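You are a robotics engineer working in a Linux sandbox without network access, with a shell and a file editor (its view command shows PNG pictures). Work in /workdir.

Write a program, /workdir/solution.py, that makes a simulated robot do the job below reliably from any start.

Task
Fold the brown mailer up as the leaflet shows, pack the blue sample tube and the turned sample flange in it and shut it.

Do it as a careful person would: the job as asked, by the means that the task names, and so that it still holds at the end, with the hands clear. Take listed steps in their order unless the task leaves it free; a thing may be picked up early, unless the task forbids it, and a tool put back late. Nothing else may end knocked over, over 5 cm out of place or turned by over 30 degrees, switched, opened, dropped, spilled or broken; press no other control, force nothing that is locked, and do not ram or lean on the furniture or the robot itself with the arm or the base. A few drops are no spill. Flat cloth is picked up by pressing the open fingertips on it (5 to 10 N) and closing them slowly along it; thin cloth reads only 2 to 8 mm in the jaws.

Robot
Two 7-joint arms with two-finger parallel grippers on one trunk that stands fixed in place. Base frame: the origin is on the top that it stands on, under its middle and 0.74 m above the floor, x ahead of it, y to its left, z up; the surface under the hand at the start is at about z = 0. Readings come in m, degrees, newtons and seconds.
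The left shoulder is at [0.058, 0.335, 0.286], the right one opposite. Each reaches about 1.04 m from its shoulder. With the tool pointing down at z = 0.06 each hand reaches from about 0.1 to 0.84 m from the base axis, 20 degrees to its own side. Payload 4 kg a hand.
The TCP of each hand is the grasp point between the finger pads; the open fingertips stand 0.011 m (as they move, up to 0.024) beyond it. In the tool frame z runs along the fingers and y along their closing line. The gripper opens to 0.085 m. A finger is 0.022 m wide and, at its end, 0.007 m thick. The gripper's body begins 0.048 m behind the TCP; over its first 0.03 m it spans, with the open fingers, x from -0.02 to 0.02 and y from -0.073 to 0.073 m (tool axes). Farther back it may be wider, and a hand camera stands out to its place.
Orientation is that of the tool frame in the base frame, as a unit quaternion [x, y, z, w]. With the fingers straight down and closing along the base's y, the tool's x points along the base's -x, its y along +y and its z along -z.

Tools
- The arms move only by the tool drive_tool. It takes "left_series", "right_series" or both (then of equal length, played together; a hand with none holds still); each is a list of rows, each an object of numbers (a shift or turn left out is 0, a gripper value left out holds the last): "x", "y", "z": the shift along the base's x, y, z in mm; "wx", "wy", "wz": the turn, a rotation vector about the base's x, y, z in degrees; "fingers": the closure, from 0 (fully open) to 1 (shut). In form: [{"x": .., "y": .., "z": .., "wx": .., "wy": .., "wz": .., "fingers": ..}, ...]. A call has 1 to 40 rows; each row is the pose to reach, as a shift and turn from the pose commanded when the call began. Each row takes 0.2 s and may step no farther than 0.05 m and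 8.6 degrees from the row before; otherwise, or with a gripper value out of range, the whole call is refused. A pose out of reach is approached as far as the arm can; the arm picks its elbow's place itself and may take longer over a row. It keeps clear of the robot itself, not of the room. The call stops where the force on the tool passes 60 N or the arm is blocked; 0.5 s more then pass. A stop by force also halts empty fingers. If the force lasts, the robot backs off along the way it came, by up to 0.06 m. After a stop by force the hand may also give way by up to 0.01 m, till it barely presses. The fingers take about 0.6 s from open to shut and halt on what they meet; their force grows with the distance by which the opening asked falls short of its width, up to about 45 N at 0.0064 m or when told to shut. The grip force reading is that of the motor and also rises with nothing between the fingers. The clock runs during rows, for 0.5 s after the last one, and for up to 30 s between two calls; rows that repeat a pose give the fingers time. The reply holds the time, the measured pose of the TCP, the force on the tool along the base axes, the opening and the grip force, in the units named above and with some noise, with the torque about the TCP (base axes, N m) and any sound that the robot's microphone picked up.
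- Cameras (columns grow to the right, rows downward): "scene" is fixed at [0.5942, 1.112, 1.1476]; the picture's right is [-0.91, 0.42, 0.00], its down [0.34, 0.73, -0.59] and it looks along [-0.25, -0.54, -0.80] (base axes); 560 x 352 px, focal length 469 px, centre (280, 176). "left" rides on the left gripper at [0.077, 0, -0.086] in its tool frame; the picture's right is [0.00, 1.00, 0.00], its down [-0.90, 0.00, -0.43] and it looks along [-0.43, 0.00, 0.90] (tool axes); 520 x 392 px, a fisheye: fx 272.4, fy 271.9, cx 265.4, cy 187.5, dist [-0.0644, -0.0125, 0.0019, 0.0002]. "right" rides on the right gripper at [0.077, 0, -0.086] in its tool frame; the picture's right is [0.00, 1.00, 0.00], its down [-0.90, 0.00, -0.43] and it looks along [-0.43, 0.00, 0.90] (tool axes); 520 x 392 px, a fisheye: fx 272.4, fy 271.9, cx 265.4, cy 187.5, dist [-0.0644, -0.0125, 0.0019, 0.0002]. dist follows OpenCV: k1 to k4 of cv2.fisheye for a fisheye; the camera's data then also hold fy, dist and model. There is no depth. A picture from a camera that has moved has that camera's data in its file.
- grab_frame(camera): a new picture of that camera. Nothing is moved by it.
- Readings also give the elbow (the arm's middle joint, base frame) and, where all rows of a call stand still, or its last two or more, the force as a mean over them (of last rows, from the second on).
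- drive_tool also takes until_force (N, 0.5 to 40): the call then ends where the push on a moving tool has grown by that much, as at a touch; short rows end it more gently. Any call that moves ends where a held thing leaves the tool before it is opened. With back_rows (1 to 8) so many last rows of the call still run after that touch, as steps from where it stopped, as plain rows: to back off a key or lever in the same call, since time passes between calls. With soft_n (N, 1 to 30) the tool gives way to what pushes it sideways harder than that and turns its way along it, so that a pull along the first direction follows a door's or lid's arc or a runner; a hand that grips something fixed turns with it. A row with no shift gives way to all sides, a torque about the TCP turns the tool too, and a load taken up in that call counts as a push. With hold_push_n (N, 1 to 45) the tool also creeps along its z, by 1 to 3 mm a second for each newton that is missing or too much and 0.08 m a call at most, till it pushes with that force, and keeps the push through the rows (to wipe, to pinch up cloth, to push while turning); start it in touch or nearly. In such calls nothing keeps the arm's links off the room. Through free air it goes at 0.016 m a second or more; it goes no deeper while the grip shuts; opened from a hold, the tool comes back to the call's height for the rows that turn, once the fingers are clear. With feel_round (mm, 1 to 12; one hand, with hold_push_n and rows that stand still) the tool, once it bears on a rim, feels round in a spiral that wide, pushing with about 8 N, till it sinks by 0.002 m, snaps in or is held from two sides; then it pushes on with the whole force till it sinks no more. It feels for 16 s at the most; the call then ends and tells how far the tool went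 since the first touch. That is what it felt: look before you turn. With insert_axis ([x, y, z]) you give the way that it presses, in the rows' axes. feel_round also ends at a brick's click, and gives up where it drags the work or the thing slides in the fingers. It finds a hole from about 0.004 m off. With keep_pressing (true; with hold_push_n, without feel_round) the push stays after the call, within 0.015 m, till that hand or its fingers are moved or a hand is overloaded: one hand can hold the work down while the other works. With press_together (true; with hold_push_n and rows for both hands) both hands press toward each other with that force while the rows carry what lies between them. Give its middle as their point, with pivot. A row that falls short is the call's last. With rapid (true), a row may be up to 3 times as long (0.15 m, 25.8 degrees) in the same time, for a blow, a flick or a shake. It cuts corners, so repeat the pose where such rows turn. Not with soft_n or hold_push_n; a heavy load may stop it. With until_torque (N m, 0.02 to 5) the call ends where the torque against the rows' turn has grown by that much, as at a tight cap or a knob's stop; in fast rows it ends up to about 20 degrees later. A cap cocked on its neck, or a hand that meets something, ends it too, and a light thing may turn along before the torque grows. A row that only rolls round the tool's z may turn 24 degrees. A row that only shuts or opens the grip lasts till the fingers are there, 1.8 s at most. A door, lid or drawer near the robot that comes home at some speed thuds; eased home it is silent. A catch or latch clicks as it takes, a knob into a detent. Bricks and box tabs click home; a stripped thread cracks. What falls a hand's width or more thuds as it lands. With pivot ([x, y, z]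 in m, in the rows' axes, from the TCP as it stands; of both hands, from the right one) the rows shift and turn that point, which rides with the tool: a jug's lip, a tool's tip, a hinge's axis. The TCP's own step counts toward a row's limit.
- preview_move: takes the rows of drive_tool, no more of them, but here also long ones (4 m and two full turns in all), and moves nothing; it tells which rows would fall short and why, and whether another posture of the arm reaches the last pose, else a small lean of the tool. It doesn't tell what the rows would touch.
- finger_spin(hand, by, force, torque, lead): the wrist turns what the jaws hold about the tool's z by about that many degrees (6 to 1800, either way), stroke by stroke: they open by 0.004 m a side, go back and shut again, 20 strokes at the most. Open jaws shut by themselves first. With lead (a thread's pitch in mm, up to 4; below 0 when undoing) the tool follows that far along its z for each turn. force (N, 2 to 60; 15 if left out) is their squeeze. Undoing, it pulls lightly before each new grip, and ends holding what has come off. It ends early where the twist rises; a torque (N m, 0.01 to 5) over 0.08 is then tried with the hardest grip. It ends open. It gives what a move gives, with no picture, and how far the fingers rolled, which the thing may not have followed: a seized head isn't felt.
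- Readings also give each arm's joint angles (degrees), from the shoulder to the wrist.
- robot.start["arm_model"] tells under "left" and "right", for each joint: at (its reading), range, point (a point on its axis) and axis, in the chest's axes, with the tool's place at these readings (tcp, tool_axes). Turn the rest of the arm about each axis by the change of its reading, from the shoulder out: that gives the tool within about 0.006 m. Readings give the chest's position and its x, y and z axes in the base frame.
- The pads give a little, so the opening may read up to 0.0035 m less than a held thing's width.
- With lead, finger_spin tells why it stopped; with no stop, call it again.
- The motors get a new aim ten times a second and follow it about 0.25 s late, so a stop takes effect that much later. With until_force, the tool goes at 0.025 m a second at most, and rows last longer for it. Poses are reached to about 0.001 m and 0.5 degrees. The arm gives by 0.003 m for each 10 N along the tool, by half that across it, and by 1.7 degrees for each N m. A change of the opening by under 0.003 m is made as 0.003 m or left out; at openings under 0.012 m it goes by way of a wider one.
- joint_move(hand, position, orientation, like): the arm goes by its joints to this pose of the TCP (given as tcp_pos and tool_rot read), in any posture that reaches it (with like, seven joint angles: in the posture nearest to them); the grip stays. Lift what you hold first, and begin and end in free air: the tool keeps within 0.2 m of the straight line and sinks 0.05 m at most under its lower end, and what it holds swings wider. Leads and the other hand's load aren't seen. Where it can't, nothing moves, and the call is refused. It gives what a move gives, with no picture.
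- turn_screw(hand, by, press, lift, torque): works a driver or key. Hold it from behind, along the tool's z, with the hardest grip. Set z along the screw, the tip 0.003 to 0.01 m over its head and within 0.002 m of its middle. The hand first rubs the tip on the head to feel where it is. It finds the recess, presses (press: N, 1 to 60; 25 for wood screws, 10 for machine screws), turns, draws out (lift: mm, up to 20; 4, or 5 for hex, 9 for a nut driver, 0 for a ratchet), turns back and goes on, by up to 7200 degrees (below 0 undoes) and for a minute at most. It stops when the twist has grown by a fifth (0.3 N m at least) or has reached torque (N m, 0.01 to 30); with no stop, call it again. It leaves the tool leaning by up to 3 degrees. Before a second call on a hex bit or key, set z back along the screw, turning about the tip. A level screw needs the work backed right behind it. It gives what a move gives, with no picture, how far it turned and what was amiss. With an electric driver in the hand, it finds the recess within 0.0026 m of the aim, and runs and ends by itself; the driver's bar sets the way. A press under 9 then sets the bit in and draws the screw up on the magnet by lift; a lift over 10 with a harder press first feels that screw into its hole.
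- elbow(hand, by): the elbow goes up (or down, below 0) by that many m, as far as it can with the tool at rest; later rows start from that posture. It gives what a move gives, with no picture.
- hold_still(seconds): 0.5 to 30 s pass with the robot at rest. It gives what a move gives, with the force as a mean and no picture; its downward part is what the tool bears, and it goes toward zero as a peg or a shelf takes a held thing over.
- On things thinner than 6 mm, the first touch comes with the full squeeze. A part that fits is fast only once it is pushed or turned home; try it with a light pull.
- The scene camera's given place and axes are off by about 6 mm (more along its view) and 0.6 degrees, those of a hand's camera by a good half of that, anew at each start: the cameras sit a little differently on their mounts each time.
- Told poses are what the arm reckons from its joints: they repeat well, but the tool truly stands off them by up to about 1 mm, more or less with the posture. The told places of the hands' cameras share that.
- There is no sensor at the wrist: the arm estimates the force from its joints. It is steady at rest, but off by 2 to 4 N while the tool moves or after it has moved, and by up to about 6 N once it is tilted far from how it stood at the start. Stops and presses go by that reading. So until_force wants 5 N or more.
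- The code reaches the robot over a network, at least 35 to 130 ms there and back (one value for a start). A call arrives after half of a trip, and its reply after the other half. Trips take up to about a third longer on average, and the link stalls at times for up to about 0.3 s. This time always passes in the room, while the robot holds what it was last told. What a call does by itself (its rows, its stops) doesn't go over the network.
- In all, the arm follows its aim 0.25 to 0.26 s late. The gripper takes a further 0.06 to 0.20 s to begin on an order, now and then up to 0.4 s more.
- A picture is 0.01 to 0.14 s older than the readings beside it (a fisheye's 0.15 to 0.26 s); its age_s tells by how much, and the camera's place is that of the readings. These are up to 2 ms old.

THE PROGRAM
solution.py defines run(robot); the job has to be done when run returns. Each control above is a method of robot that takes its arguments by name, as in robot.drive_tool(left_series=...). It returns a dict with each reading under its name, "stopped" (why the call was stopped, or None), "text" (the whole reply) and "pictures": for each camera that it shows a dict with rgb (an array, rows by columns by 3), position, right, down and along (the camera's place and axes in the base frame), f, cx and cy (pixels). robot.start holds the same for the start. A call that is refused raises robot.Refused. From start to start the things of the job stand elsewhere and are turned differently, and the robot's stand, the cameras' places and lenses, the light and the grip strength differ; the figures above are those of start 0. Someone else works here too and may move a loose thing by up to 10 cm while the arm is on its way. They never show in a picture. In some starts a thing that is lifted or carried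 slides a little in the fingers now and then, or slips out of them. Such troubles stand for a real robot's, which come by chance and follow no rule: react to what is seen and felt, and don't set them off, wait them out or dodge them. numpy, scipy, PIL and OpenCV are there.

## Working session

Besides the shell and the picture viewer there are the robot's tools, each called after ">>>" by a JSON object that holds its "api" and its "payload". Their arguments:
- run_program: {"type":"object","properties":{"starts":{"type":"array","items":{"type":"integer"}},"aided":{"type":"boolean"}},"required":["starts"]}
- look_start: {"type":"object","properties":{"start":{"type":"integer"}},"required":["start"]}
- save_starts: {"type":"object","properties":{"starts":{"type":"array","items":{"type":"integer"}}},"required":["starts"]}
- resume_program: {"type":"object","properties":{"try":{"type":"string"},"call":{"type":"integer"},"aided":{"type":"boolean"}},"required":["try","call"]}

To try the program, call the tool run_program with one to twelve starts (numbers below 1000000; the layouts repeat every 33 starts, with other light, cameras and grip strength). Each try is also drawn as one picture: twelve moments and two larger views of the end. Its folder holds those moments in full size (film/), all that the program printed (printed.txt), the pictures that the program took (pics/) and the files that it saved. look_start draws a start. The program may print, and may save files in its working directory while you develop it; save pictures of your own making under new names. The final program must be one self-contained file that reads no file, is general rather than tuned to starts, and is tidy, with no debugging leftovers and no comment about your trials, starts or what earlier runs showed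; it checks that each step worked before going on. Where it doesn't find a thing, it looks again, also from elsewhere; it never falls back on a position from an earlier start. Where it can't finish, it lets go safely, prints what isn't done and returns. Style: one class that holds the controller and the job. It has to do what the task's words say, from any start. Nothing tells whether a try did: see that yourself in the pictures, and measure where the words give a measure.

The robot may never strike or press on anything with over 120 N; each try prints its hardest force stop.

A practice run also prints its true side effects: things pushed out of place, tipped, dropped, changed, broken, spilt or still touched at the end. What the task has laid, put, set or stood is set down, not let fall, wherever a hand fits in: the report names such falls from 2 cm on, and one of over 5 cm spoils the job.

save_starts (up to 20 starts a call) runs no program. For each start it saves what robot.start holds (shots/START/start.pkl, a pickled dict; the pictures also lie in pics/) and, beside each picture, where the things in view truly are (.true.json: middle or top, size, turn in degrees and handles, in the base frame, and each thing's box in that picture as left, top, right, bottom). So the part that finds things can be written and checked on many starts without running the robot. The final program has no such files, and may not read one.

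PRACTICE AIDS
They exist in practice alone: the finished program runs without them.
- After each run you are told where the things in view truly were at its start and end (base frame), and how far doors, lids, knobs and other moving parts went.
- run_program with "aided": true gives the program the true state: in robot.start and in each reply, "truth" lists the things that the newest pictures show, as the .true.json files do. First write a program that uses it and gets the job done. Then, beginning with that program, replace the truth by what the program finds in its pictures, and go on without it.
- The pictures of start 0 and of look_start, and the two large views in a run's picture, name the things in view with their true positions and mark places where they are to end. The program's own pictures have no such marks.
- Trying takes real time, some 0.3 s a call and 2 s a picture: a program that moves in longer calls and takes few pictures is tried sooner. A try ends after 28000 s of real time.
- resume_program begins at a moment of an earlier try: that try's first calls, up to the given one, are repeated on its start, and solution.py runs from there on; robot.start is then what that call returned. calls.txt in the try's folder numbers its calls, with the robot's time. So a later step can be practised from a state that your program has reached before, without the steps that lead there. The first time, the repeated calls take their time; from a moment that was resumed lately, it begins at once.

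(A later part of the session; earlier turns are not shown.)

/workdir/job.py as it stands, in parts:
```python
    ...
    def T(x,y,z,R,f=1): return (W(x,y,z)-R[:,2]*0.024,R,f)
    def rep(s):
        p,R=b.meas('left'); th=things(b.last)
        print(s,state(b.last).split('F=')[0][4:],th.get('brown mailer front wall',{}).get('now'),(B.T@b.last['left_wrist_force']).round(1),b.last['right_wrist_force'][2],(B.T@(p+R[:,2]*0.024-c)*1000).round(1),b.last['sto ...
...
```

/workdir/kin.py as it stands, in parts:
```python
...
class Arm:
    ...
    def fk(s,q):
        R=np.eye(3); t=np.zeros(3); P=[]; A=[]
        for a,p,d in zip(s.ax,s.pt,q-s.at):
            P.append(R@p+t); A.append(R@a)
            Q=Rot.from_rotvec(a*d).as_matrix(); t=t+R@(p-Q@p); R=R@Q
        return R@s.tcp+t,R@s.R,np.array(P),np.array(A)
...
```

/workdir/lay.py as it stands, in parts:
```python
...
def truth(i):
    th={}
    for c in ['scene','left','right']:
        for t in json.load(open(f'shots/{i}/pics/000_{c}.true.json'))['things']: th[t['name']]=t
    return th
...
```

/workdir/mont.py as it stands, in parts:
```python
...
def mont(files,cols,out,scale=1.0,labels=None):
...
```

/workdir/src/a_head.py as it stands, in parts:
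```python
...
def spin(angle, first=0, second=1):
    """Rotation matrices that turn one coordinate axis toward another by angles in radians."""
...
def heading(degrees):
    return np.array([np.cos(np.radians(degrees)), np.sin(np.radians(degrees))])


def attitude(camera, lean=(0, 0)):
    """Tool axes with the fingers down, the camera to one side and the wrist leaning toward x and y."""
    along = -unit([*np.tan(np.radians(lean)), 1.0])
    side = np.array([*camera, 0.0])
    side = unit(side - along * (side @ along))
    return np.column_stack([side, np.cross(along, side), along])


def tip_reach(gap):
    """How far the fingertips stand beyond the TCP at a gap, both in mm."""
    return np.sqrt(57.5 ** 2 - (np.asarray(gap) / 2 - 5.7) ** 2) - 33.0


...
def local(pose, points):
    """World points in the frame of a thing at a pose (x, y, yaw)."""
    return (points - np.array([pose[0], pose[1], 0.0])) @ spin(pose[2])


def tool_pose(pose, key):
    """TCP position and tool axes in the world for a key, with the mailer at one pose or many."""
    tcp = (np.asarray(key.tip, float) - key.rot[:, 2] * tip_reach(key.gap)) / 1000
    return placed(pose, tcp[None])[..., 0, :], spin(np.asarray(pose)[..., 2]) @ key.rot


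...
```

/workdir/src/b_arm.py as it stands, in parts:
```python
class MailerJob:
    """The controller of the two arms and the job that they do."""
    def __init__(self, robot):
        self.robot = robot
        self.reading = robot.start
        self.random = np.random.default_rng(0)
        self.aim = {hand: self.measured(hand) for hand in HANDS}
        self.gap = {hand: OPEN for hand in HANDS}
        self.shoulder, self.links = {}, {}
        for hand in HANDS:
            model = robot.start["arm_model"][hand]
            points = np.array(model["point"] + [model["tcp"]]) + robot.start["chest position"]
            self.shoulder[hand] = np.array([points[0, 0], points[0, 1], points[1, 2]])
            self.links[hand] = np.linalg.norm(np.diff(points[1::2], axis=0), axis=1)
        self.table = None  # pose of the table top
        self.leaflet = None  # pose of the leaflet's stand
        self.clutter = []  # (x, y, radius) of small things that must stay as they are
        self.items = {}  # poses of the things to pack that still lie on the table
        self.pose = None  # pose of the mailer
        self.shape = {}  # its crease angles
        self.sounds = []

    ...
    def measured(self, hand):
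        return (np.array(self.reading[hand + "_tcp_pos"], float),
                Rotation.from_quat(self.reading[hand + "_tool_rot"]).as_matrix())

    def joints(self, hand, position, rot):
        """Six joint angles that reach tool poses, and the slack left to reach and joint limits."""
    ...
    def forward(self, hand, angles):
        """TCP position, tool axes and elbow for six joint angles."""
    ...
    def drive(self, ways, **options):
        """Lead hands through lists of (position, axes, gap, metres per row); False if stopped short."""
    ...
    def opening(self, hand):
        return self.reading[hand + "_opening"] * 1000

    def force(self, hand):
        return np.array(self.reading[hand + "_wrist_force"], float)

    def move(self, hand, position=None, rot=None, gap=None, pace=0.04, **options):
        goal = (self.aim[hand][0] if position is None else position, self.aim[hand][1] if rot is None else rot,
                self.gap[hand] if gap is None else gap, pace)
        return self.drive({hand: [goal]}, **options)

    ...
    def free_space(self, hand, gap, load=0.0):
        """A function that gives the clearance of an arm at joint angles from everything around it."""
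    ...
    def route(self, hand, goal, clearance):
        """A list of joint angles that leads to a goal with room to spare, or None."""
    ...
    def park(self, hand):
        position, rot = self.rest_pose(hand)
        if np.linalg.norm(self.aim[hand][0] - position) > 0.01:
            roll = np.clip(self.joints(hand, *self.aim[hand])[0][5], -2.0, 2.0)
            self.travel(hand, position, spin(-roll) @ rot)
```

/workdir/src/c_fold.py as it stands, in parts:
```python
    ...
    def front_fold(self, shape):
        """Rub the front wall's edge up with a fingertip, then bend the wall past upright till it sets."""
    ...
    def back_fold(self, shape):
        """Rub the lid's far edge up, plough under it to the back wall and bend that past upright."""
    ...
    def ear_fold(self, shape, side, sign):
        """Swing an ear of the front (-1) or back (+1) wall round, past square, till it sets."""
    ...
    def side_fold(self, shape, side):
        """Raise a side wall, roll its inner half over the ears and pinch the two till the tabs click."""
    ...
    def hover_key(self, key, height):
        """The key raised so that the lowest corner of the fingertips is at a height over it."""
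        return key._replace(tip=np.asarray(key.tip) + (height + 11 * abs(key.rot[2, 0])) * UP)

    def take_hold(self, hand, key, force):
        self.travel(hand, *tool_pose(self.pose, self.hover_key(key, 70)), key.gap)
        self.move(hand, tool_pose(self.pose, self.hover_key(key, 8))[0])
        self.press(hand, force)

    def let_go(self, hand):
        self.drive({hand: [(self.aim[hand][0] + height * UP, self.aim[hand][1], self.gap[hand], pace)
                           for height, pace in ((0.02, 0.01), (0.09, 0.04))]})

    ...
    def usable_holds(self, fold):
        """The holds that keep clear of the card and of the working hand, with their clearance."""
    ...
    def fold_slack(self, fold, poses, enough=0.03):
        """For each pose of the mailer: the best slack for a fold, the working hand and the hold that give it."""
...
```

```bash
cd /workdir; cat base.py; cat solution.py | head -120; cat lay.py mont.py cam.py; ls shots/20 shots/20/pics
```

```text
import numpy as np, cv2, pickle, time
from scipy.spatial.transform import Rotation as Rot
np.set_printoptions(precision=4,suppress=True,linewidth=200)
DOWN=np.diag([-1.,1,-1])
def rot(ax,deg): return Rot.from_euler(ax,deg,degrees=True).as_matrix()
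def rv(v,deg): v=np.array(v,float); return Rot.from_rotvec(v/np.linalg.norm(v)*np.radians(deg)).as_matrix()
class Base:
    def __init__(s,robot):
        s.r=robot; s.last=robot.start; s.n=0; s.verb=True
        s.cmd={h:s.meas(h) for h in ('left','right')}
    def meas(s,h): return np.array(s.last[h+'_tcp_pos']),Rot.from_quat(s.last[h+'_tool_rot']).as_matrix()
    def go(s,step=0.04,turn=8.0,**kw):
        "left=[(p,R,fingers)...]"
        ways={h:kw.pop(h) for h in ('left','right') if h in kw}
        n=max(len(w) for w in ways.values())
        cur=dict(s.cmd); rows={h:[] for h in ways}
        for k in range(n):
            m=1; tg={}
            for h,w in ways.items():
                p,R,*f=w[min(k,len(w)-1)]; p0,R0=cur[h]
                p=p0 if p is None else np.array(p,float); R=R0 if R is None else R
                d=Rot.from_matrix(R@R0.T).as_rotvec(); tg[h]=(p,R,f,d)
                m=max(m,int(np.ceil(np.linalg.norm(p-p0)/step-1e-6)),int(np.ceil(np.degrees(np.linalg.norm(d))/turn-1e-6)))
            for h,(p,R,f,d) in tg.items():
                p0,R0=cur[h]
                for j in range(1,m+1): rows[h].append((p0+(p-p0)*j/m,Rot.from_rotvec(d*j/m).as_matrix()@R0,f[0] if f else None))
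                cur[h]=(p,R)
        N=len(next(iter(rows.values())))
        for a in range(0,N,40):
            args=dict(kw)
            for h in rows:
                p0,R0=s.cmd[h]; L=[]
                for p,R,f in rows[h][a:a+40]:
                    d=(p-p0)*1000; w=Rot.from_matrix(R@R0.T).as_rotvec(degrees=True)
                    row=dict(x=float(d[0]),y=float(d[1]),z=float(d[2]),wx=float(w[0]),wy=float(w[1]),wz=float(w[2]))
                    if f is not None: row['fingers']=float(f)
                    L.append(row)
                args[h+'_series']=L
            s.last=s.r.drive_tool(**args)
            for h in rows:
                s.cmd[h]=rows[h][a:a+40][-1][:2]
                e=s.meas(h)[0]-s.cmd[h][0]
                if s.last['stopped']: s.cmd[h]=s.meas(h)
                if s.verb: print(' ',h,'t',s.last['clock'],'at',s.meas(h)[0],'err',(e*1000).round(1),'F',s.last[h+'_wrist_force'],'op',s.last[h+'_opening'],s.last['stopped'] or '')
            if s.last['stopped']: return False
        return True
    def pic(s,cam,name=None):
        r=s.r.grab_frame(camera=cam); p=r['pictures'][cam]
        if name: pickle.dump((p,r.get('truth')),open(name+'.pkl','wb'))
        return p
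SHORT={'front wall':'F','back wall':'B','lid':'Lid','tuck flap':'T','left front ear':'lfe','right front ear':'rfe','left back ear':'lbe','right back ear':'rbe','left outer wall':'lo','left wall top':'lt','left inner wall':'li','right outer wall':'ro','right wall top':'rt','right inner wall':'ri','left lid wing':'lw','right lid wing':'rw'}
def things(rep): return {t['name']:t for t in (rep.get('truth') or [])}
def state(rep):
    th=things(rep); m=th.get('brown mailer',{})
    return f"box {m.get('centre')} yaw {m.get('yaw')} tilt {m.get('tilt')} "+' '.join(f"{v}={th['brown mailer '+k]['now']:.0f}" for k,v in SHORT.items() if 'brown mailer '+k in th)
def tool(z,x):
    z=np.array(z,float); z/=np.linalg.norm(z); x=np.array(x,float); x-=z*(x@z); x/=np.linalg.norm(x)
    return np.c_[x,np.cross(z,x),z]
def jump(b,h,p,R):
    a=Arm(b.model[h],b.chest); q0=np.radians([0,20,0,100,0,60,0]); sh=a.pt[0]; az=np.arctan2(p[1]-sh[1],p[0]-sh[0]); q0[0]=az*a.ax[0][2]
    q,e=a.ik(np.array(p),R,q0); print('jump',h,np.degrees(q).round(),round(e,4))
    b.last=b.r.joint_move(hand=h,position=[float(v) for v in p],orientation=[float(v) for v in Rot.from_matrix(R).as_quat()],like=[float(v) for v in np.degrees(q)])
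    b.cmd[h]=(np.array(p),R); print('   ',b.last['clock'],b.last[h+'_joint angles'],b.meas(h)[0]-p,b.last['stopped'])
import numpy as np
from scipy.spatial.transform import Rotation as Rot
class Arm:
    def __init__(s,model,chest):
        s.at=np.radians(model['at']); s.lim=np.radians(model['range'])
        s.pt=np.array(model['point'])+chest; s.ax=np.array(model['axis']); s.ax/=np.linalg.norm(s.ax,axis=1)[:,None]
        s.tcp=np.array(model['tcp'])+chest; s.R=Rot.from_matrix(np.array(model['tool_axes']).T).as_matrix()
    def fk(s,q):
        R=np.eye(3); t=np.zeros(3); P=[]; A=[]
        for a,p,d in zip(s.ax,s.pt,q-s.at):
            P.append(R@p+t); A.append(R@a)
            Q=Rot.from_rotvec(a*d).as_matrix(); t=t+R@(p-Q@p); R=R@Q
        return R@s.tcp+t,R@s.R,np.array(P),np.array(A)
    def ik(s,p,R,q,it=100):
        q=np.array(q,float)
        for _ in range(it):
            x,Q,P,A=s.fk(q)
            e=np.r_[p-x,0.3*Rot.from_matrix(R@Q.T).as_rotvec()]
            J=np.r_[np.cross(A,x-P).T,0.3*A.T]
            Ji=J.T@np.linalg.inv(J@J.T+1e-4*np.eye(6))
            g=np.zeros(7); g[2]=-q[2]*0.3
            d=Ji@e+(np.eye(7)-Ji@J)@g
            q+=d*min(1,0.3/np.abs(d).max()); q[6]=(q[6]+np.pi)%(2*np.pi)-np.pi
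            if np.abs(d).max()<1e-4: break
        return q,np.linalg.norm(e)
import numpy as np, cv2, pickle, time
from scipy.spatial.transform import Rotation as Rot
np.set_printoptions(precision=4,suppress=True,linewidth=200)
DOWN=np.diag([-1.,1,-1])
def rot(ax,deg): return Rot.from_euler(ax,deg,degrees=True).as_matrix()
def rv(v,deg): v=np.array(v,float); return Rot.from_rotvec(v/np.linalg.norm(v)*np.radians(deg)).as_matrix()
class Base:
    def __init__(s,robot):
        s.r=robot; s.last=robot.start; s.n=0; s.verb=True
        s.cmd={h:s.meas(h) for h in ('left','right')}
    def meas(s,h): return np.array(s.last[h+'_tcp_pos']),Rot.from_quat(s.last[h+'_tool_rot']).as_matrix()
    def go(s,step=0.04,turn=8.0,**kw):
        "left=[(p,R,fingers)...]"
        ways={h:kw.pop(h) for h in ('left','right') if h in kw}
        n=max(len(w) for w in ways.values())
        cur=dict(s.cmd); rows={h:[] for h in ways}
        for k in range(n):
            m=1; tg={}
            for h,w in ways.items():
                p,R,*f=w[min(k,len(w)-1)]; p0,R0=cur[h]
                p=p0 if p is None else np.array(p,float); R=R0 if R is None else R
                d=Rot.from_matrix(R@R0.T).as_rotvec(); tg[h]=(p,R,f,d)
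                m=max(m,int(np.ceil(np.linalg.norm(p-p0)/step-1e-6)),int(np.ceil(np.degrees(np.linalg.norm(d))/turn-1e-6)))
            for h,(p,R,f,d) in tg.items():
                p0,R0=cur[h]
                for j in range(1,m+1): rows[h].append((p0+(p-p0)*j/m,Rot.from_rotvec(d*j/m).as_matrix()@R0,f[0] if f else None))
                cur[h]=(p,R)
        N=len(next(iter(rows.values())))
        for a in range(0,N,40):
            args=dict(kw)
            for h in rows:
                p0,R0=s.cmd[h]; L=[]
                for p,R,f in rows[h][a:a+40]:
                    d=(p-p0)*1000; w=Rot.from_matrix(R@R0.T).as_rotvec(degrees=True)
                    row=dict(x=float(d[0]),y=float(d[1]),z=float(d[2]),wx=float(w[0]),wy=float(w[1]),wz=float(w[2]))
                    if f is not None: row['fingers']=float(f)
                    L.append(row)
                args[h+'_series']=L
            s.last=s.r.drive_tool(**args)
            for h in rows:
                s.cmd[h]=rows[h][a:a+40][-1][:2]
                e=s.meas(h)[0]-s.cmd[h][0]
                if s.last['stopped']: s.cmd[h]=s.meas(h)
                if s.verb: print(' ',h,'t',s.last['clock'],'at',s.meas(h)[0],'err',(e*1000).round(1),'F',s.last[h+'_wrist_force'],'op',s.last[h+'_opening'],s.last['stopped'] or '')
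            if s.last['stopped']: return False
        return True
    def pic(s,cam,name=None):
        r=s.r.grab_frame(camera=cam); p=r['pictures'][cam]
        if name: pickle.dump((p,r.get('truth')),open(name+'.pkl','wb'))
        return p
SHORT={'front wall':'F','back wall':'B','lid':'Lid','tuck flap':'T','left front ear':'lfe','right front ear':'rfe','left back ear':'lbe','right back ear':'rbe','left outer wall':'lo','left wall top':'lt','left inner wall':'li','right outer wall':'ro','right wall top':'rt','right inner wall':'ri','left lid wing':'lw','right lid wing':'rw'}
def things(rep): return {t['name']:t for t in (rep.get('truth') or [])}
def state(rep):
    th=things(rep); m=th.get('brown mailer',{})
    return f"box {m.get('centre')} yaw {m.get('yaw')} tilt {m.get('tilt')} "+' '.join(f"{v}={th['brown mailer '+k]['now']:.0f}" for k,v in SHORT.items() if 'brown mailer '+k in th)
def tool(z,x):
    z=np.array(z,float); z/=np.linalg.norm(z); x=np.array(x,float); x-=z*(x@z); x/=np.linalg.norm(x)
    return np.c_[x,np.cross(z,x),z]
def jump(b,h,p,R):
    a=Arm(b.model[h],b.chest); q0=np.radians([0,20,0,100,0,60,0]); sh=a.pt[0]; az=np.arctan2(p[1]-sh[1],p[0]-sh[0]); q0[0]=az*a.ax[0][2]
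    q,e=a.ik(np.array(p),R,q0); print('jump',h,np.degrees(q).round(),round(e,4))
    b.last=b.r.joint_move(hand=h,position=[float(v) for v in p],orientation=[float(v) for v in Rot.from_matrix(R).as_quat()],like=[float(v) for v in np.degrees(q)])
    b.cmd[h]=(np.array(p),R); print('   ',b.last['clock'],b.last[h+'_joint angles'],b.meas(h)[0]-p,b.last['stopped'])
def run(robot):
    b=Base(robot); b.verb=False
    c=np.array([0.244,-0.073,0]); B=rot('z',-164); W=lambda x,y,z:c+B@np.array([x,y,z])/1000
    def T(x,y,z,R,f=1): return (W(x,y,z)-R[:,2]*0.024,R,f)
    def rep(s):
        p,R=b.meas('left'); th=things(b.last)
        print(s,state(b.last).split('F=')[0][4:],th.get('brown mailer front wall',{}).get('now'),(B.T@b.last['left_wrist_force']).round(1),b.last['right_wrist_force'][2],(B.T@(p+R[:,2]*0.024-c)*1000).round(1),b.last['stopped'] or '')
    RT=B@tool([0,0.2,-1],[0,-1,0])
    def push(a,r,R=RT):
        a=np.radians(a); y=-59-r*np.cos(a)-1.5*np.sin(a); z=1.5+r*np.sin(a)-1.5*np.cos(a)
        return T(25,y-11,z-2,R)
    b.go(left=[T(25,-135,18,RT)]+[push(k,52) for k in (30,45,60,75,90)],step=0.008); rep(90)
    for t in (0,1,2,4,8,16):
        b.go(left=[push(k,50) for k in (75,90,105,120)],step=0.02); rep(120)
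        if t: b.last=robot.hold_still(seconds=t); rep('held')
        b.go(left=[push(k,50) for k in (105,90,75,60,50)],step=0.02); rep(f'rel {t}')
    b.last=robot.hold_still(seconds=15); rep('15s')
import pickle, json, numpy as np, cv2
from mont import mont
def truth(i):
    th={}
    for c in ['scene','left','right']:
        for t in json.load(open(f'shots/{i}/pics/000_{c}.true.json'))['things']: th[t['name']]=t
    return th
half=[(0,-122),(100,-122),(152,-112),(152,-62),(103,-59),(166,-57),(235,-55),(235,55),(166,57),(103,59),(152,62),(152,112),(100,122),(92,122),(140,170),(140,215),(92,236),(90,290),(0,293)]
poly=np.array(half+[(-x,y) for x,y in half[::-1]])/1000
if __name__=='__main__':
  ims=[]
  for i in range(33):
    th=truth(i); im=np.full((200,380,3),255,np.uint8)
    P=lambda p:(int(190-p[1]*220),int(165-p[0]*220))
    m=th['brown mailer']; a=np.radians(m['yaw']); R=np.array([[np.cos(a),-np.sin(a)],[np.sin(a),np.cos(a)]])
    cv2.fillPoly(im,[np.array([P(p) for p in poly@R.T+m['centre'][:2]])],(100,170,220))
    cv2.circle(im,P(m['centre']),2,(0,0,0),-1)
    for y in (.33,-.33): cv2.circle(im,P((.06,y)),11,(120,120,120),2)
    cv2.circle(im,P((0,0)),9,(60,60,60),2)
    for n,col in [('leaflet',(0,160,0)),('blue sample tube',(255,0,0)),('turned sample flange',(0,0,255)),('tape measure',(0,0,0))]:
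        if n in th:
            t=th[n]; a=np.radians(t['yaw']); R=np.array([[np.cos(a),-np.sin(a)],[np.sin(a),np.cos(a)]])
            q=np.array([[1,1],[1,-1],[-1,-1],[-1,1]])*np.array(t['size'][:2])/2
            cv2.polylines(im,[np.array([P(p) for p in q@R.T+t['centre'][:2]])],True,col,1)
    cv2.putText(im,f"{i} {m['centre'][:2]} {m['yaw']}",(4,195),0,0.45,(0,0,0),1)
    cv2.rectangle(im,(0,0),(379,199),(0,0,0))
    ims.append(im); print(i,[n for n in th if 'mailer' not in n])
  mont(ims,5,'v/a.png')
import sys, cv2, numpy as np
def mont(files,cols,out,scale=1.0,labels=None):
    ims=[cv2.imread(f) if isinstance(f,str) else f for f in files]
    h=max(i.shape[0] for i in ims); w=max(i.shape[1] for i in ims)
    rows=(len(ims)+cols-1)//cols
    M=np.zeros((rows*h,cols*w,3),np.uint8)
    for k,i in enumerate(ims):
        i=i.copy()
        if labels: cv2.putText(i,str(labels[k]),(4,16),0,0.55,(0,255,255),2)
        M[k//cols*h:k//cols*h+i.shape[0],k%cols*w:k%cols*w+i.shape[1]]=i
    if scale!=1: M=cv2.resize(M,None,fx=scale,fy=scale,interpolation=cv2.INTER_AREA if scale<1 else cv2.INTER_CUBIC)
    cv2.imwrite(out,M)
if __name__=='__main__':
    out,cols,scale=sys.argv[1],int(sys.argv[2]),float(sys.argv[3])
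    mont(sys.argv[4:],cols,out,scale,[f.split('/')[-1] for f in sys.argv[4:]])
import numpy as np, cv2, pickle
def project(p,X):
    d=np.asarray(X,float)-p['position']; x=d@p['right']; y=d@p['down']; z=d@p['along']
    if p.get('model')=='fisheye':
        r=np.hypot(x,y)+1e-12; t=np.arctan2(r,z); k=p['dist']; t2=t*t
        td=t*(1+t2*(k[0]+t2*(k[1]+t2*(k[2]+t2*k[3]))))
        td=np.where(t<1.35,td,50)
        return np.stack([p['cx']+p['f']*td*x/r,p['cy']+p['fy']*td*y/r],-1)
    z=np.maximum(z,1e-6)
    return np.stack([p['cx']+p['f']*x/z,p['cy']+p['f']*y/z],-1)
def plane(p,o,ex,ey,W,H,res):
    g=np.stack(np.meshgrid((np.arange(W)-(W-1)/2)*res,(np.arange(H)-(H-1)/2)*res),-1)
    X=np.array(o)+g[...,:1]*np.array(ex)+g[...,1:]*np.array(ey)
    uv=project(p,X).astype(np.float32)
    return cv2.remap(p['rgb'][...,::-1],uv[...,0],uv[...,1],cv2.INTER_CUBIC)
shots/20:
pics
start.pkl

shots/20/pics:
000_left.json
000_left.png
000_left.true.json
000_right.json
000_right.png
000_right.true.json
000_scene.json
000_scene.png
000_scene.true.json
```

View /workdir/runs/010_start20/film.png

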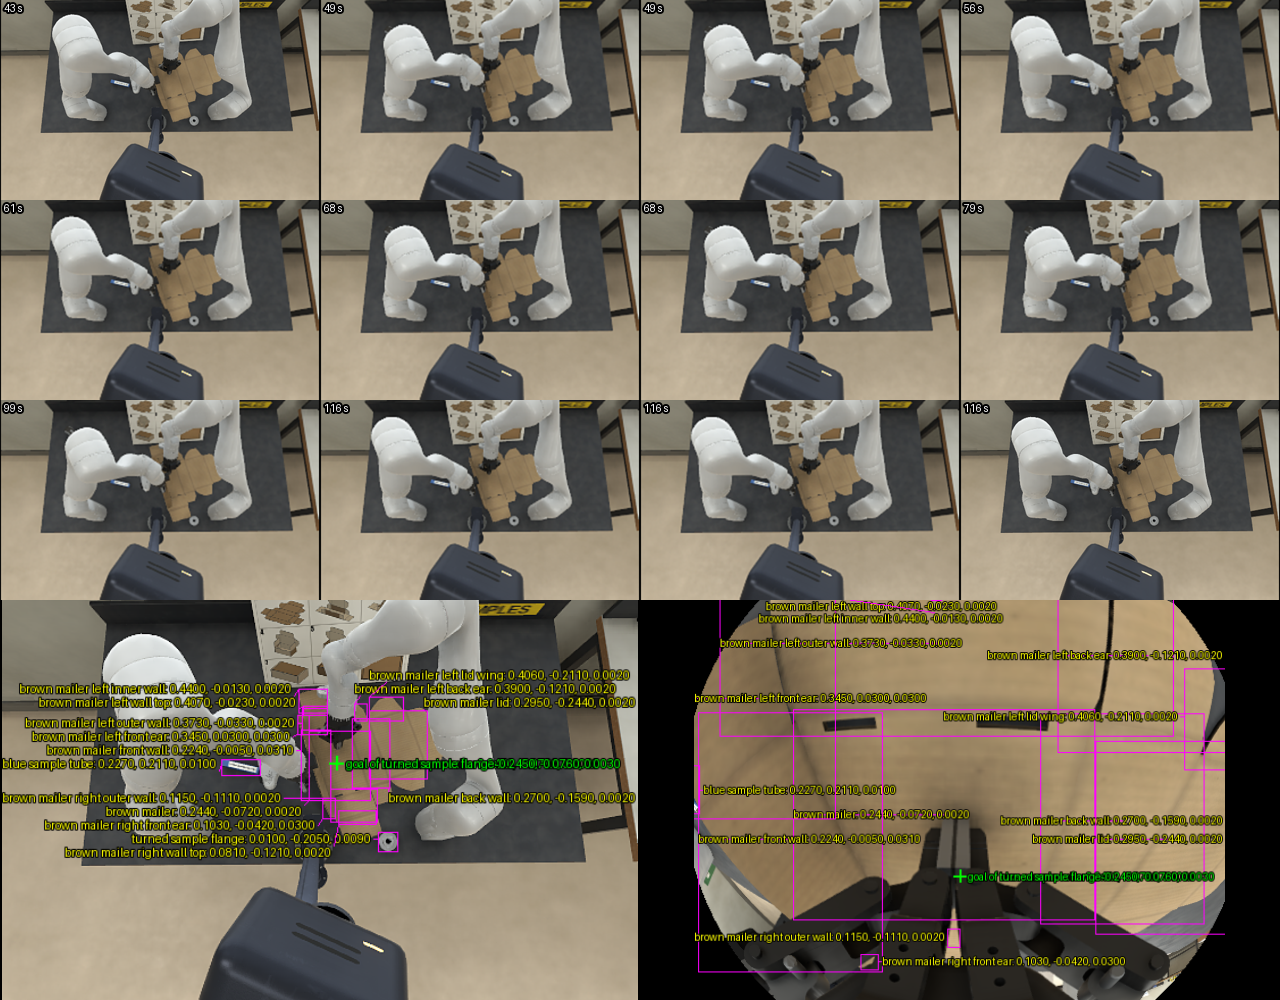

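```bash
cd /workdir; cat > build.py <<'EOF'
import sys,glob
# usage: build.py [devfile]  -> solution.py
parts=[open(f).read().rstrip('\n') for f in sorted(glob.glob('src/[a-y]_*.py'))]
txt=parts[0]+'\n\n\n'+'\n\n'.join(parts[1:])+'\n'
open('lib.py','w').write(txt)
if len(sys.argv)>1:
    for f in sys.argv[1:]: txt+='\n\n'+open(f).read()
    open('solution.py','w').write(txt)
EOF
python build.py; cat > off.py <<'EOF'
import pickle,time,sys
from lib import *
from lay import truth
from mont import mont
np.set_printoptions(precision=3,suppress=True,linewidth=200)
class R:
    class Refused(Exception): pass
def job(i,table=None):
    r=R(); r.start=pickle.load(open(f'shots/{i}/start.pkl','rb')); j=MailerJob(r); th=truth(i)
    P=lambda n:np.array([*th[n]['centre'][:2],np.radians(th[n]['yaw'])])
    j.leaflet=P('leaflet'); j.pose=P('brown mailer'); j.table=np.array(table or [0.35,-0.05,0.])
    return j
EOF
cat > t2.py <<'EOF'
from off import *
j=job(20)
xs=np.arange(0.0,0.62,0.03); ys=np.arange(-0.6,0.61,0.03); ws=np.radians(np.arange(0,360,15))
poses=np.stack(np.meshgrid(xs,ys,ws,indexing='ij'),-1).reshape(-1,3); print(len(poses))
sh={}
folds=[j.front_fold(sh)]; folds.append(j.back_fold(folds[-1].shapes[-1]))
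for s in (1,-1):
    for g in (-1,1): folds.append(j.ear_fold(folds[-1].shapes[-1],s,g))
    folds.append(j.side_fold(folds[-1].shapes[-1],s))
ims=[]
for f in folds:
    t=time.time(); n=len(j.usable_holds(f)); b,ch=j.fold_slack(f,poses); b=b.reshape(len(xs),len(ys),-1)
    print(f.name,'holds',n,len(f.holds),'ok',(b>0).sum(),(b>0.015).sum(),round(time.time()-t,1),'by yaw',(b>0.005).sum((0,1)))
    im=(np.clip((b>0.005).sum(2)/12,0,1)*255).astype(np.uint8)[::-1,::-1]
    ims.append(cv2.resize(cv2.applyColorMap(im,cv2.COLORMAP_JET),None,fx=7,fy=7,interpolation=0))
mont(ims,4,'v/a.png',1,[f.name for f in folds])
EOF
python t2.py
```

```text
20664
front wall holds 38 240 ok 1489 626 1.4 by yaw [ 70  67  65  81 103 106 108 106 125 103  85  64  36  11   6   0   0   0   0   4  13  31  15  38]
back wall holds 2 2 ok 303 107 0.6 by yaw [36 16  9  0  0  0  0  0  2 15  9 20 28  8  7 12  3  0  0  2 15 22  6 16]
front ear+ holds 48 120 ok 2015 1004 2.0 by yaw [ 58  53  60  86 139 172 170 100  30  64  22   4   0   0  15  37  17  44 113 138 130 114  73  68]
back ear+ holds 56 120 ok 2001 1065 1.8 by yaw [ 49  65  93 120 170 197 189 126  65  15  12   2   0   0  16  41  70  59  62  96 103  79  41  41]
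side wall+ holds 31 120 ok 1289 631 1.6 by yaw [ 33  43  63  89 111 103  88  22  23  16   4   0   0   6  18  25  26  36  56  69  85  70  40  28]
front ear- holds 24 120 ok 1983 828 1.7 by yaw [ 18  40  60  62  27  97 150 135 104  75  50  55  56  81 104 121 130 127 106  44  13  16   1   2]
back ear- holds 32 120 ok 1941 1059 1.8 by yaw [ 16  32  26  21  80 128 169 165 136 102  71  58  45  43  61  91 109  98  50  59  50  25   6   3]
side wall- holds 5 120 ok 1009 389 1.3 by yaw [  0   4  19  23  25  46 108 101  61  51  26   1   9  29  55  71  59  43  45  19  15  17   3   0]
```

View /workdir/v/a.png

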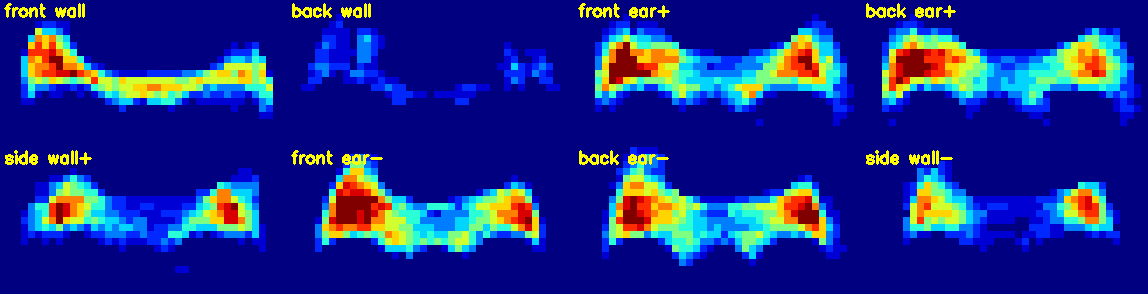

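```bash
cd /workdir; cat > dev.py <<'EOF'
import pickle, time
np.set_printoptions(precision=3,suppress=True,linewidth=200)
SHORT={'front wall':'front','back wall':'back','lid':'lid','tuck flap':'tuck','left front ear':'front ear-','right front ear':'front ear+','left back ear':'back ear-','right back ear':'back ear+','left outer wall':'outer-','left wall top':'top-','left inner wall':'inner-','right outer wall':'outer+','right wall top':'top+','right inner wall':'inner+','left lid wing':'wing-','right lid wing':'wing+'}
ABBR=lambda k:''.join(w[0] for w in k.rstrip('+-').split())+(k[-1] if k[-1] in '+-' else '') if k not in('tuck','lid') else k
class Dev(MailerJob):
    def __init__(s,robot,table=(0.35,-0.05,0.)):
        if 'arm_model' not in robot.start:
            robot.start['arm_model']=ARM_MODEL
        super().__init__(robot); s.th={}; s.note(robot.start); s.table=np.array(table); s.ncall=0; s.trace=False
        for h in HANDS: s.gap[h]=min(OPEN,max(0,s.opening(h)))
    def note(s,rep):
        for t in rep.get('truth') or []: s.th[t['name']]=t
    def call(s,control,**kw):
        r=super().call(control,**kw); s.note(r); s.ncall+=1
        extra=[l for l in r['text'].splitlines() if any(w in l.lower() for w in('click','thud','sound','crack','stop'))]
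        if extra: print('   !!',r['clock'],' | '.join(extra)[:200])
        return r
    def tpose(s,n): t=s.th[n]; return np.array([*t['centre'][:2],np.radians(t['yaw'])])
    def angles(s): return {v:s.th['brown mailer '+k]['now'] for k,v in SHORT.items() if 'brown mailer '+k in s.th}
    def sync(s):
        s.pose=s.tpose('brown mailer')
        if 'leaflet' in s.th: s.leaflet=s.tpose('leaflet')
    def state(s):
        m=s.th['brown mailer']
        return f"[{m['centre'][0]:.3f} {m['centre'][1]:.3f} {m['centre'][2]:.3f} {m['yaw']} t{m.get('tilt')}] "+' '.join(f"{ABBR(k)}={v:.0f}" for k,v in s.angles().items() if abs(v)>=2)
    def tip(s,h):
        p,R=s.measured(h); return local(s.pose,p+R[:,2]*tip_reach(max(0,s.opening(h)))/1000)*1000
    def say(s,h,txt=''):
        print(f"{s.ncall} t{s.reading['clock']:.0f}",txt,'tip',s.tip(h).round(0),'op%.0f'%s.opening(h),'F',(s.force(h)@spin(s.pose[2])).round(0),'H%.0f'%s.force(OTHER[h])[2],s.state())
    def snap(s,cam='scene'):
        r=s.robot.grab_frame(camera=cam); s.note(r); s.ncall+=1; return r['pictures'][cam]
EOF
python - <<'EOF'
import pickle
s=pickle.load(open('/workdir/shots/20/start.pkl','rb'))
open('/workdir/dev.py','a').write('ARM_MODEL='+repr(s['arm_model'])+'\n')
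EOF
cat > x.py <<'EOF'
def run(robot):
    j=Dev(robot); j.sync()
    for c in (0.1,0.25,0.5,0.75,0.9,1.0,0.9,0.8,0.5):
        j.move('left',gap=OPEN*(1-c)); j.call('hold_still',seconds=0.5); print('closure',c,j.opening('left'),OPEN*(1-c))
    j.park('left')
    key=Key((0,0,CARD),attitude(heading(165)),80)
    h='right'
    j.take_hold(h,key,8); j.say(h,'held')
    def drag(d):
        p0=j.pose.copy(); p1=p0+d; z=j.aim[h][0][2]; way=[]
        for u in np.linspace(0,1,6)[1:]:
            p,R=tool_pose(p0+d*u,key); p[2]=z; way.append((p,R,80,0.02))
        j.drive({h:way}); j.pose=p1; j.say(h,f'want {p1[:2]} {np.degrees(p1[2]):.0f}'); 
    drag(np.array([0,0.05,0])); drag(np.array([0,0,0.3]))
    j.move(h,j.aim[h][0]-0.003*UP); j.say(h,'more')
    drag(np.array([0,0,-0.3])); drag(np.array([0,-0.05,0]))
    j.let_go(h); j.say(h,'off')
EOF
python build.py dev.py x.py
```

```text
(no output)
```

>>> {"api": "run_program", "payload": {"starts": [20], "aided": true}}

```text
start 20: the program crashed; ended at 32 s after 24 calls; force stops 0; side effects: none; picture: runs/011_start20/film.png
truly, at the start (base frame, m): brown mailer middle [0.242, -0.069, 0.002], turned -166.0 degrees; blue sample tube middle [0.227, 0.211, 0.01], turned -104.0 degrees; brown mailer inside top [0.243, -0.073, 0.003], turned -166.0 degrees; turned sample flange middle [0.01, -0.205, 0.009], turned 124.0 degrees; brown mailer left front ear middle [0.342, 0.048, 0.002], turned to -0.0 degrees (shut 90.0, open 0.0); leaflet middle [0.579, -0.062, 0.133], turned -87.0 degrees; brown mailer left inner wall middle [0.439, -0.019, 0.002], turned to 0.0 degrees (shut 90.0, open 0.0); brown mailer left wall top middle [0.406, -0.027, 0.002], turned to 0.0 degrees (shut 90.0, open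 0.0); brown mailer left outer wall middle [0.372, -0.036, 0.002], turned to -0.0 degrees (shut 90.0, open 0.0); brown mailer left lid wing middle [0.398, -0.215, 0.002], turned to 0.0 degrees (shut 90.0, open 0.0); brown mailer lid middle [0.286, -0.243, 0.002], turned to -0.0 degrees (shut 90.0, open 0.0); brown mailer tuck flap middle [0.307, -0.326, 0.002], turned to -0.0 degrees (shut 90.0, open 0.0); brown mailer front wall middle [0.219, 0.018, 0.002], turned to 0.0 degrees (shut 90.0, open 0.0); brown mailer left back ear middle [0.386, -0.125, 0.002], turned to 0.0 degrees (shut 90.0, open 0.0); brown mailer back wall middle [0.264, -0.157, 0.002], turned to -0.0 degrees (shut 90.0, open 0.0); brown mailer right lid wing middle [0.174, -0.272, 0.002], turned to 0.0 degrees (shut 90.0, open 0.0)
truly, at the end (base frame, m): brown mailer middle [0.242, -0.069, 0.002], turned -166.0 degrees; blue sample tube middle [0.227, 0.211, 0.01], turned -104.0 degrees; brown mailer inside top [0.243, -0.073, 0.003], turned -166.0 degrees; turned sample flange middle [0.01, -0.205, 0.009], turned 124.0 degrees; brown mailer back wall middle [0.264, -0.157, 0.002], turned to -0.0 degrees (shut 90.0, open 0.0); brown mailer left outer wall middle [0.372, -0.036, 0.002], turned to -0.0 degrees (shut 90.0, open 0.0); brown mailer front wall middle [0.219, 0.018, 0.002], turned to 0.0 degrees (shut 90.0, open 0.0); brown mailer left back ear middle [0.386, -0.125, 0.002], turned to 0.0 degrees (shut 90.0, open 0.0); brown mailer left wall top middle [0.406, -0.027, 0.002], turned to 0.0 degrees (shut 90.0, open 0.0); brown mailer left front ear middle [0.342, 0.048, 0.002], turned to -0.0 degrees (shut 90.0, open 0.0); brown mailer right outer wall middle [0.111, -0.103, 0.002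], turned to -0.0 degrees (shut 90.0, open 0.0); brown mailer lid middle [0.286, -0.243, 0.002], turned to -0.0 degrees (shut 90.0, open 0.0); brown mailer right back ear middle [0.141, -0.187, 0.002], turned to 0.0 degrees (shut 90.0, open 0.0); brown mailer left inner wall middle [0.439, -0.019, 0.002], turned to 0.0 degrees (shut 90.0, open 0.0); brown mailer left lid wing middle [0.398, -0.215, 0.002], turned to 0.0 degrees (shut 90.0, open 0.0); brown mailer right front ear middle [0.097, -0.014, 0.002], turned to -0.0 degrees (shut 90.0, open 0.0)
truly, parts that move: brown mailer left front ear turns from 90 (shut) to 0 (open) degrees: -0 at the start, -0 to -0 on the way, -0 at the end; brown mailer left inner wall turns from 90 (shut) to 0 (open) degrees: 0 at the start, 0 to 0 on the way, 0 at the end; brown mailer left wall top turns from 90 (shut) to 0 (open) degrees: 0 at the start, 0 to 0 on the way, 0 at the end; brown mailer left outer wall turns from 90 (shut) to 0 (open) degrees: -0 at the start, -0 to -0 on the way, -0 at the end; brown mailer left lid wing turns from 90 (shut) to 0 (open) degrees: 0 at the start, 0 to 0 on the way, 0 at the end; brown mailer lid turns from 90 (shut) to 0 (open) degrees: -0 at the start, -0 to -0 on the way, -0 at the end; brown mailer tuck flap turns from 90 (shut) to 0 (open) degrees: -0 at the start, -0 to -0 on the way, -0 at the end; brown mailer front wall turns from 90 (shut) to 0 (open) degrees: 0 at the start, 0 to 0 on the way, 0 at the end
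closure 0.1 76.5 76.5
closure 0.25 64.5 63.75
closure 0.5 42.3 42.5
closure 0.75 21.3 21.25
closure 0.9 8.4 8.499999999999998
closure 1.0 0.0 0.0
closure 0.9 8.1 8.499999999999998
closure 0.8 16.8 16.999999999999996
closure 0.5 42.9 42.5
Traceback (most recent call last):
  File "solution.py", line 736, in run
    j.take_hold(h,key,8); j.say(h,'held')
    ~~~~~~~~~~~^^^^^^^^^
  File "solution.py", line 580, in take_hold
    self.travel(hand, *tool_pose(self.pose, self.hover_key(key, 70)), key.gap)
    ~~~~~~~~~~~^^^^^^^^^^^^^^^^^^^^^^^^^^^^^^^^^^^^^^^^^^^^^^^^^^^^^^^^^^^^^^^
  File "solution.py", line 454, in travel
    self.settle(hand)
    ~~~~~~~~~~~^^^^^^
  File "solution.py", line 381, in settle
    raise Failed(f"the {hand} hand does not get where it is sent")
<run_path>.Failed: the right hand does not get where it is sent
```

```bash
cd /workdir; tail -n 6 runs/011_start20/calls.txt | cut -c1-700; ls runs/011_start20
```

```text
19 23.5 s drive_tool
20 28.8 s drive_tool
21 29.6 s drive_tool
22 30.3 s drive_tool
23 31.1 s drive_tool
24 31.9 s drive_tool
calls.txt
film
film.png
pics
printed.txt
solution.py
```

```bash
cd /workdir; python - <<'EOF'
s=open('dev.py').read()
s=s.replace("""        extra=[l""","""        with open('log.txt','a') as f:
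            f.write(f"{s.ncall} {control} t{r['clock']} {[ (k,len(v)) for k,v in kw.items() if k.endswith('series')]} stop={r['stopped']}\\n")
            for h in HANDS:
                if h+'_series' in kw or control!='drive_tool': f.write(f"    {h} {r[h+'_tcp_pos']} {r[h+'_tool_rot']} q{r[h+'_joint angles']} F{r[h+'_wrist_force']} op{r[h+'_opening']} ff{r[h+'_finger_force']}\\n")
            if 'brown mailer' in s.th: f.write('    '+s.state()+'\\n')
        extra=[l""")
open('dev.py','w').write(s)
EOF
cat > x.py <<'EOF'
def run(robot):
    j=Dev(robot); j.sync()
    key=Key((0,0,CARD),attitude(heading(165)),80)
    h='right'
    p,R=tool_pose(j.pose,j.hover_key(key,70))
    print(p,R,j.measured(h),j.reading['right_joint angles'],np.degrees(j.joints(h,p,R)[0]), j.reading['text'])
EOF
python build.py dev.py x.py
```

```text
(no output)
```

>>> {"api": "resume_program", "payload": {"try": "011_start20", "call": 21, "aided": true}}

```text
start 20: the program ran to its end; ended at 30 s after 0 calls; force stops 0; side effects: none; picture: runs/012_start20/film.png
truly, at the start (base frame, m): brown mailer middle [0.242, -0.069, 0.002], turned -166.0 degrees; blue sample tube middle [0.227, 0.211, 0.01], turned -104.0 degrees; brown mailer inside top [0.243, -0.073, 0.003], turned -166.0 degrees; turned sample flange middle [0.01, -0.205, 0.009], turned 124.0 degrees; brown mailer left front ear middle [0.342, 0.048, 0.002], turned to -0.0 degrees (shut 90.0, open 0.0); leaflet middle [0.579, -0.062, 0.133], turned -87.0 degrees; brown mailer left inner wall middle [0.439, -0.019, 0.002], turned to 0.0 degrees (shut 90.0, open 0.0); brown mailer left wall top middle [0.406, -0.027, 0.002], turned to 0.0 degrees (shut 90.0, open 0.0); brown mailer left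 outer wall middle [0.372, -0.036, 0.002], turned to -0.0 degrees (shut 90.0, open 0.0); brown mailer left lid wing middle [0.398, -0.215, 0.002], turned to 0.0 degrees (shut 90.0, open 0.0); brown mailer lid middle [0.286, -0.243, 0.002], turned to -0.0 degrees (shut 90.0, open 0.0); brown mailer tuck flap middle [0.307, -0.326, 0.002], turned to -0.0 degrees (shut 90.0, open 0.0); brown mailer front wall middle [0.219, 0.018, 0.002], turned to 0.0 degrees (shut 90.0, open 0.0); brown mailer left back ear middle [0.386, -0.125, 0.002], turned to 0.0 degrees (shut 90.0, open 0.0); brown mailer back wall middle [0.264, -0.157, 0.002], turned to -0.0 degrees (shut 90.0, open 0.0); brown mailer right lid wing middle [0.174, -0.272, 0.002], turned to 0.0 degrees (shut 90.0, open 0.0)
truly, at the end (base frame, m): brown mailer middle [0.242, -0.069, 0.002], turned -166.0 degrees; blue sample tube middle [0.227, 0.211, 0.01], turned -104.0 degrees; brown mailer inside top [0.243, -0.073, 0.003], turned -166.0 degrees; turned sample flange middle [0.01, -0.205, 0.009], turned 124.0 degrees; brown mailer back wall middle [0.264, -0.157, 0.002], turned to -0.0 degrees (shut 90.0, open 0.0); brown mailer left outer wall middle [0.372, -0.036, 0.002], turned to -0.0 degrees (shut 90.0, open 0.0); brown mailer front wall middle [0.219, 0.018, 0.002], turned to 0.0 degrees (shut 90.0, open 0.0); brown mailer left back ear middle [0.386, -0.125, 0.002], turned to 0.0 degrees (shut 90.0, open 0.0); brown mailer left wall top middle [0.406, -0.027, 0.002], turned to 0.0 degrees (shut 90.0, open 0.0); brown mailer left front ear middle [0.342, 0.048, 0.002], turned to -0.0 degrees (shut 90.0, open 0.0); brown mailer lid middle [0.286, -0.243, 0.002], turned to -0.0 degrees (shut 90.0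, open 0.0); brown mailer right outer wall middle [0.111, -0.103, 0.002], turned to -0.0 degrees (shut 90.0, open 0.0); brown mailer right back ear middle [0.141, -0.187, 0.002], turned to 0.0 degrees (shut 90.0, open 0.0); brown mailer left inner wall middle [0.439, -0.019, 0.002], turned to 0.0 degrees (shut 90.0, open 0.0); brown mailer left lid wing middle [0.398, -0.215, 0.002], turned to 0.0 degrees (shut 90.0, open 0.0); brown mailer right front ear middle [0.097, -0.014, 0.002], turned to -0.0 degrees (shut 90.0, open 0.0)
truly, parts that move: brown mailer left front ear turns from 90 (shut) to 0 (open) degrees: -0 at the start, -0 to -0 on the way, -0 at the end; brown mailer left inner wall turns from 90 (shut) to 0 (open) degrees: 0 at the start, 0 to 0 on the way, 0 at the end; brown mailer left wall top turns from 90 (shut) to 0 (open) degrees: 0 at the start, 0 to 0 on the way, 0 at the end; brown mailer left outer wall turns from 90 (shut) to 0 (open) degrees: -0 at the start, -0 to -0 on the way, -0 at the end; brown mailer left lid wing turns from 90 (shut) to 0 (open) degrees: 0 at the start, 0 to 0 on the way, 0 at the end; brown mailer lid turns from 90 (shut) to 0 (open) degrees: -0 at the start, -0 to -0 on the way, -0 at the end; brown mailer tuck flap turns from 90 (shut) to 0 (open) degrees: -0 at the start, -0 to -0 on the way, -0 at the end; brown mailer front wall turns from 90 (shut) to 0 (open) degrees: 0 at the start, 0 to 0 on the way, 0 at the end
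[ 0.242 -0.069  0.086] [[ 1.    -0.017  0.   ]
 [-0.017 -1.     0.   ]
 [ 0.     0.    -1.   ]] (array([ 0.274, -0.079,  0.113]), array([[ 0.925,  0.381,  0.002],
       [ 0.381, -0.925,  0.   ],
       [ 0.002,  0.   , -1.   ]])) [175.4, -55.1, 92.6, 125.9, 61.7, 68.5, -92.7] [ 55.141  23.479 127.948   0.     28.573  56.141] clock: 29.6
left_tcp_pos: [0.2668, 0.6253, 0.2998]
left_tool_rot: [0.869, -0.496, 0.0, 0.001]
left_wrist_force: [-1.4, -0.4, -1.0]
left_ft_torque: [0.17, 0.02, 0.12]
left_opening: 0.0429
left_finger_force: 0.0
left_joint angles: [-47.2, 8.1, 9.4, 99.2, -1.5, 73.0, 116.3]
left_elbow: [0.0971, 0.3779, 0.702]
right_tcp_pos: [0.2739, -0.0794, 0.1127]
right_tool_rot: [0.981, 0.194, 0.001, 0.0]
right_wrist_force: [1.5, -1.1, 1.8]
right_ft_torque: [0.2, 0.33, 0.06]
right_opening: 0.0801
right_finger_force: 0.1
right_joint angles: [175.4, -55.1, 92.6, 125.9, 61.7, 68.5, -92.7]
right_elbow: [0.401, -0.345, 0.532]
right hand out of reach, approached as far as the arm can: row 1 (row 1: joint 1 at its end (1 is at the shoulder); short by 0.014 m and 7.0 degrees)
right joints allow a turn about the tool's z of: [80.0, -270.0]
chest position: [0.0002, -0.0, 0.2857]
chest axes: [[1.0, 0.0, 0.0], [0.0, 1.0, 0.0], [0.0, 0.0, 1.0]]
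```

```bash
cd /workdir; cat > t2.py <<'EOF'
from off import *
from kin import Arm
j=job(20); s=j.reading
print(s['right_joint angles'],s['right_tcp_pos'],s['left_joint angles'],s['left_tcp_pos']); print(s['arm_model']['right']['range'],s['arm_model']['right']['axis'])
key=Key((0,0,CARD),attitude(heading(165)),80); h='right'
p,Rr=tool_pose(j.pose,j.hover_key(key,70))
path=j.route(h,j.joints(h,p,Rr)[0],j.free_space(h,85)); print(np.degrees(path))
angles = np.vstack([np.linspace(a, b, 2 + int(np.abs(b - a).max() / 0.05))[1:] for a, b in zip(path, path[1:])])
a=Arm(s['arm_model'][h],np.array(s['chest position'])); q=np.radians(s[h+'_joint angles'])
for k,(p,R,_) in enumerate(zip(*j.forward(h,angles))):
    for _ in range(5):
        x,Q,P,A=a.fk(q); e=np.r_[p-x,Rotation.from_matrix(R@Q.T).as_rotvec()]; J=np.r_[np.cross(A,x-P).T,A.T]
        q=q+J.T@np.linalg.solve(J@J.T+1e-6*np.eye(6),e)
    if k%8==0: print(p,np.degrees(q).round())
print(np.degrees(q).round())
EOF
python t2.py
```

```text
[121.1, -31.6, 74.2, 100.9, 30.3, 88.7, 129.8] [0.377, -0.2637, 0.3343] [7.1, 23.7, -30.4, 92.2, 12.7, 67.5, 139.6] [0.4433, 0.1222, 0.2441]
[[-175.0, 175.0], [-126.0, 126.0], [-175.0, 175.0], [2.0, 145.0], [-175.0, 175.0], [-117.0, 117.0], [-175.0, 175.0]] [[0.0, 0.0, 1.0], [-0.8561, -0.5167, 0.0], [-0.2709, 0.4488, -0.8516], [-0.6563, 0.5611, 0.5045], [-0.6402, -0.7679, 0.0212], [-0.7681, 0.6403, -0.0003], [-0.001, -0.0007, 1.0]]
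[[  11.843    2.033   99.443   -0.024   78.412 -168.152]
 [  11.843    2.033   99.443   -0.024   78.412 -168.152]
 [  55.141   23.479  127.948    0.      28.573   56.141]
 [  55.141   23.479  127.948    0.      28.573   56.141]]
[ 0.377 -0.264  0.334] [121. -32.  74. 101.  30.  89. 130.]
[ 0.38  -0.237  0.307] [126. -26.  84. 104.  26.  80. 114.]
[ 0.378 -0.211  0.279] [133. -22.  94. 107.  23.  73.  98.]
[ 0.372 -0.185  0.251] [144. -20. 105. 110.  21.  66.  79.]
[ 0.362 -0.16   0.225] [155. -19. 114. 112.  20.  61.  57.]
[ 0.348 -0.138  0.198] [165. -20. 122. 115.  20.  56.  35.]
[ 0.331 -0.118  0.173] [176. -20. 130. 118.  20.  50.  13.]
[ 0.311 -0.1    0.149] [186. -21. 137. 121.  21.  45.  -9.]
[ 0.288 -0.086  0.126] [195. -22. 145. 124.  20.  40. -31.]
[ 0.264 -0.075  0.104] [206. -24. 152. 126.  20.  34. -53.]
[ 0.242 -0.069  0.086] [214. -25. 159. 129.  18.  29. -70.]
[214. -25. 159. 129.  18.  29. -70.]
```

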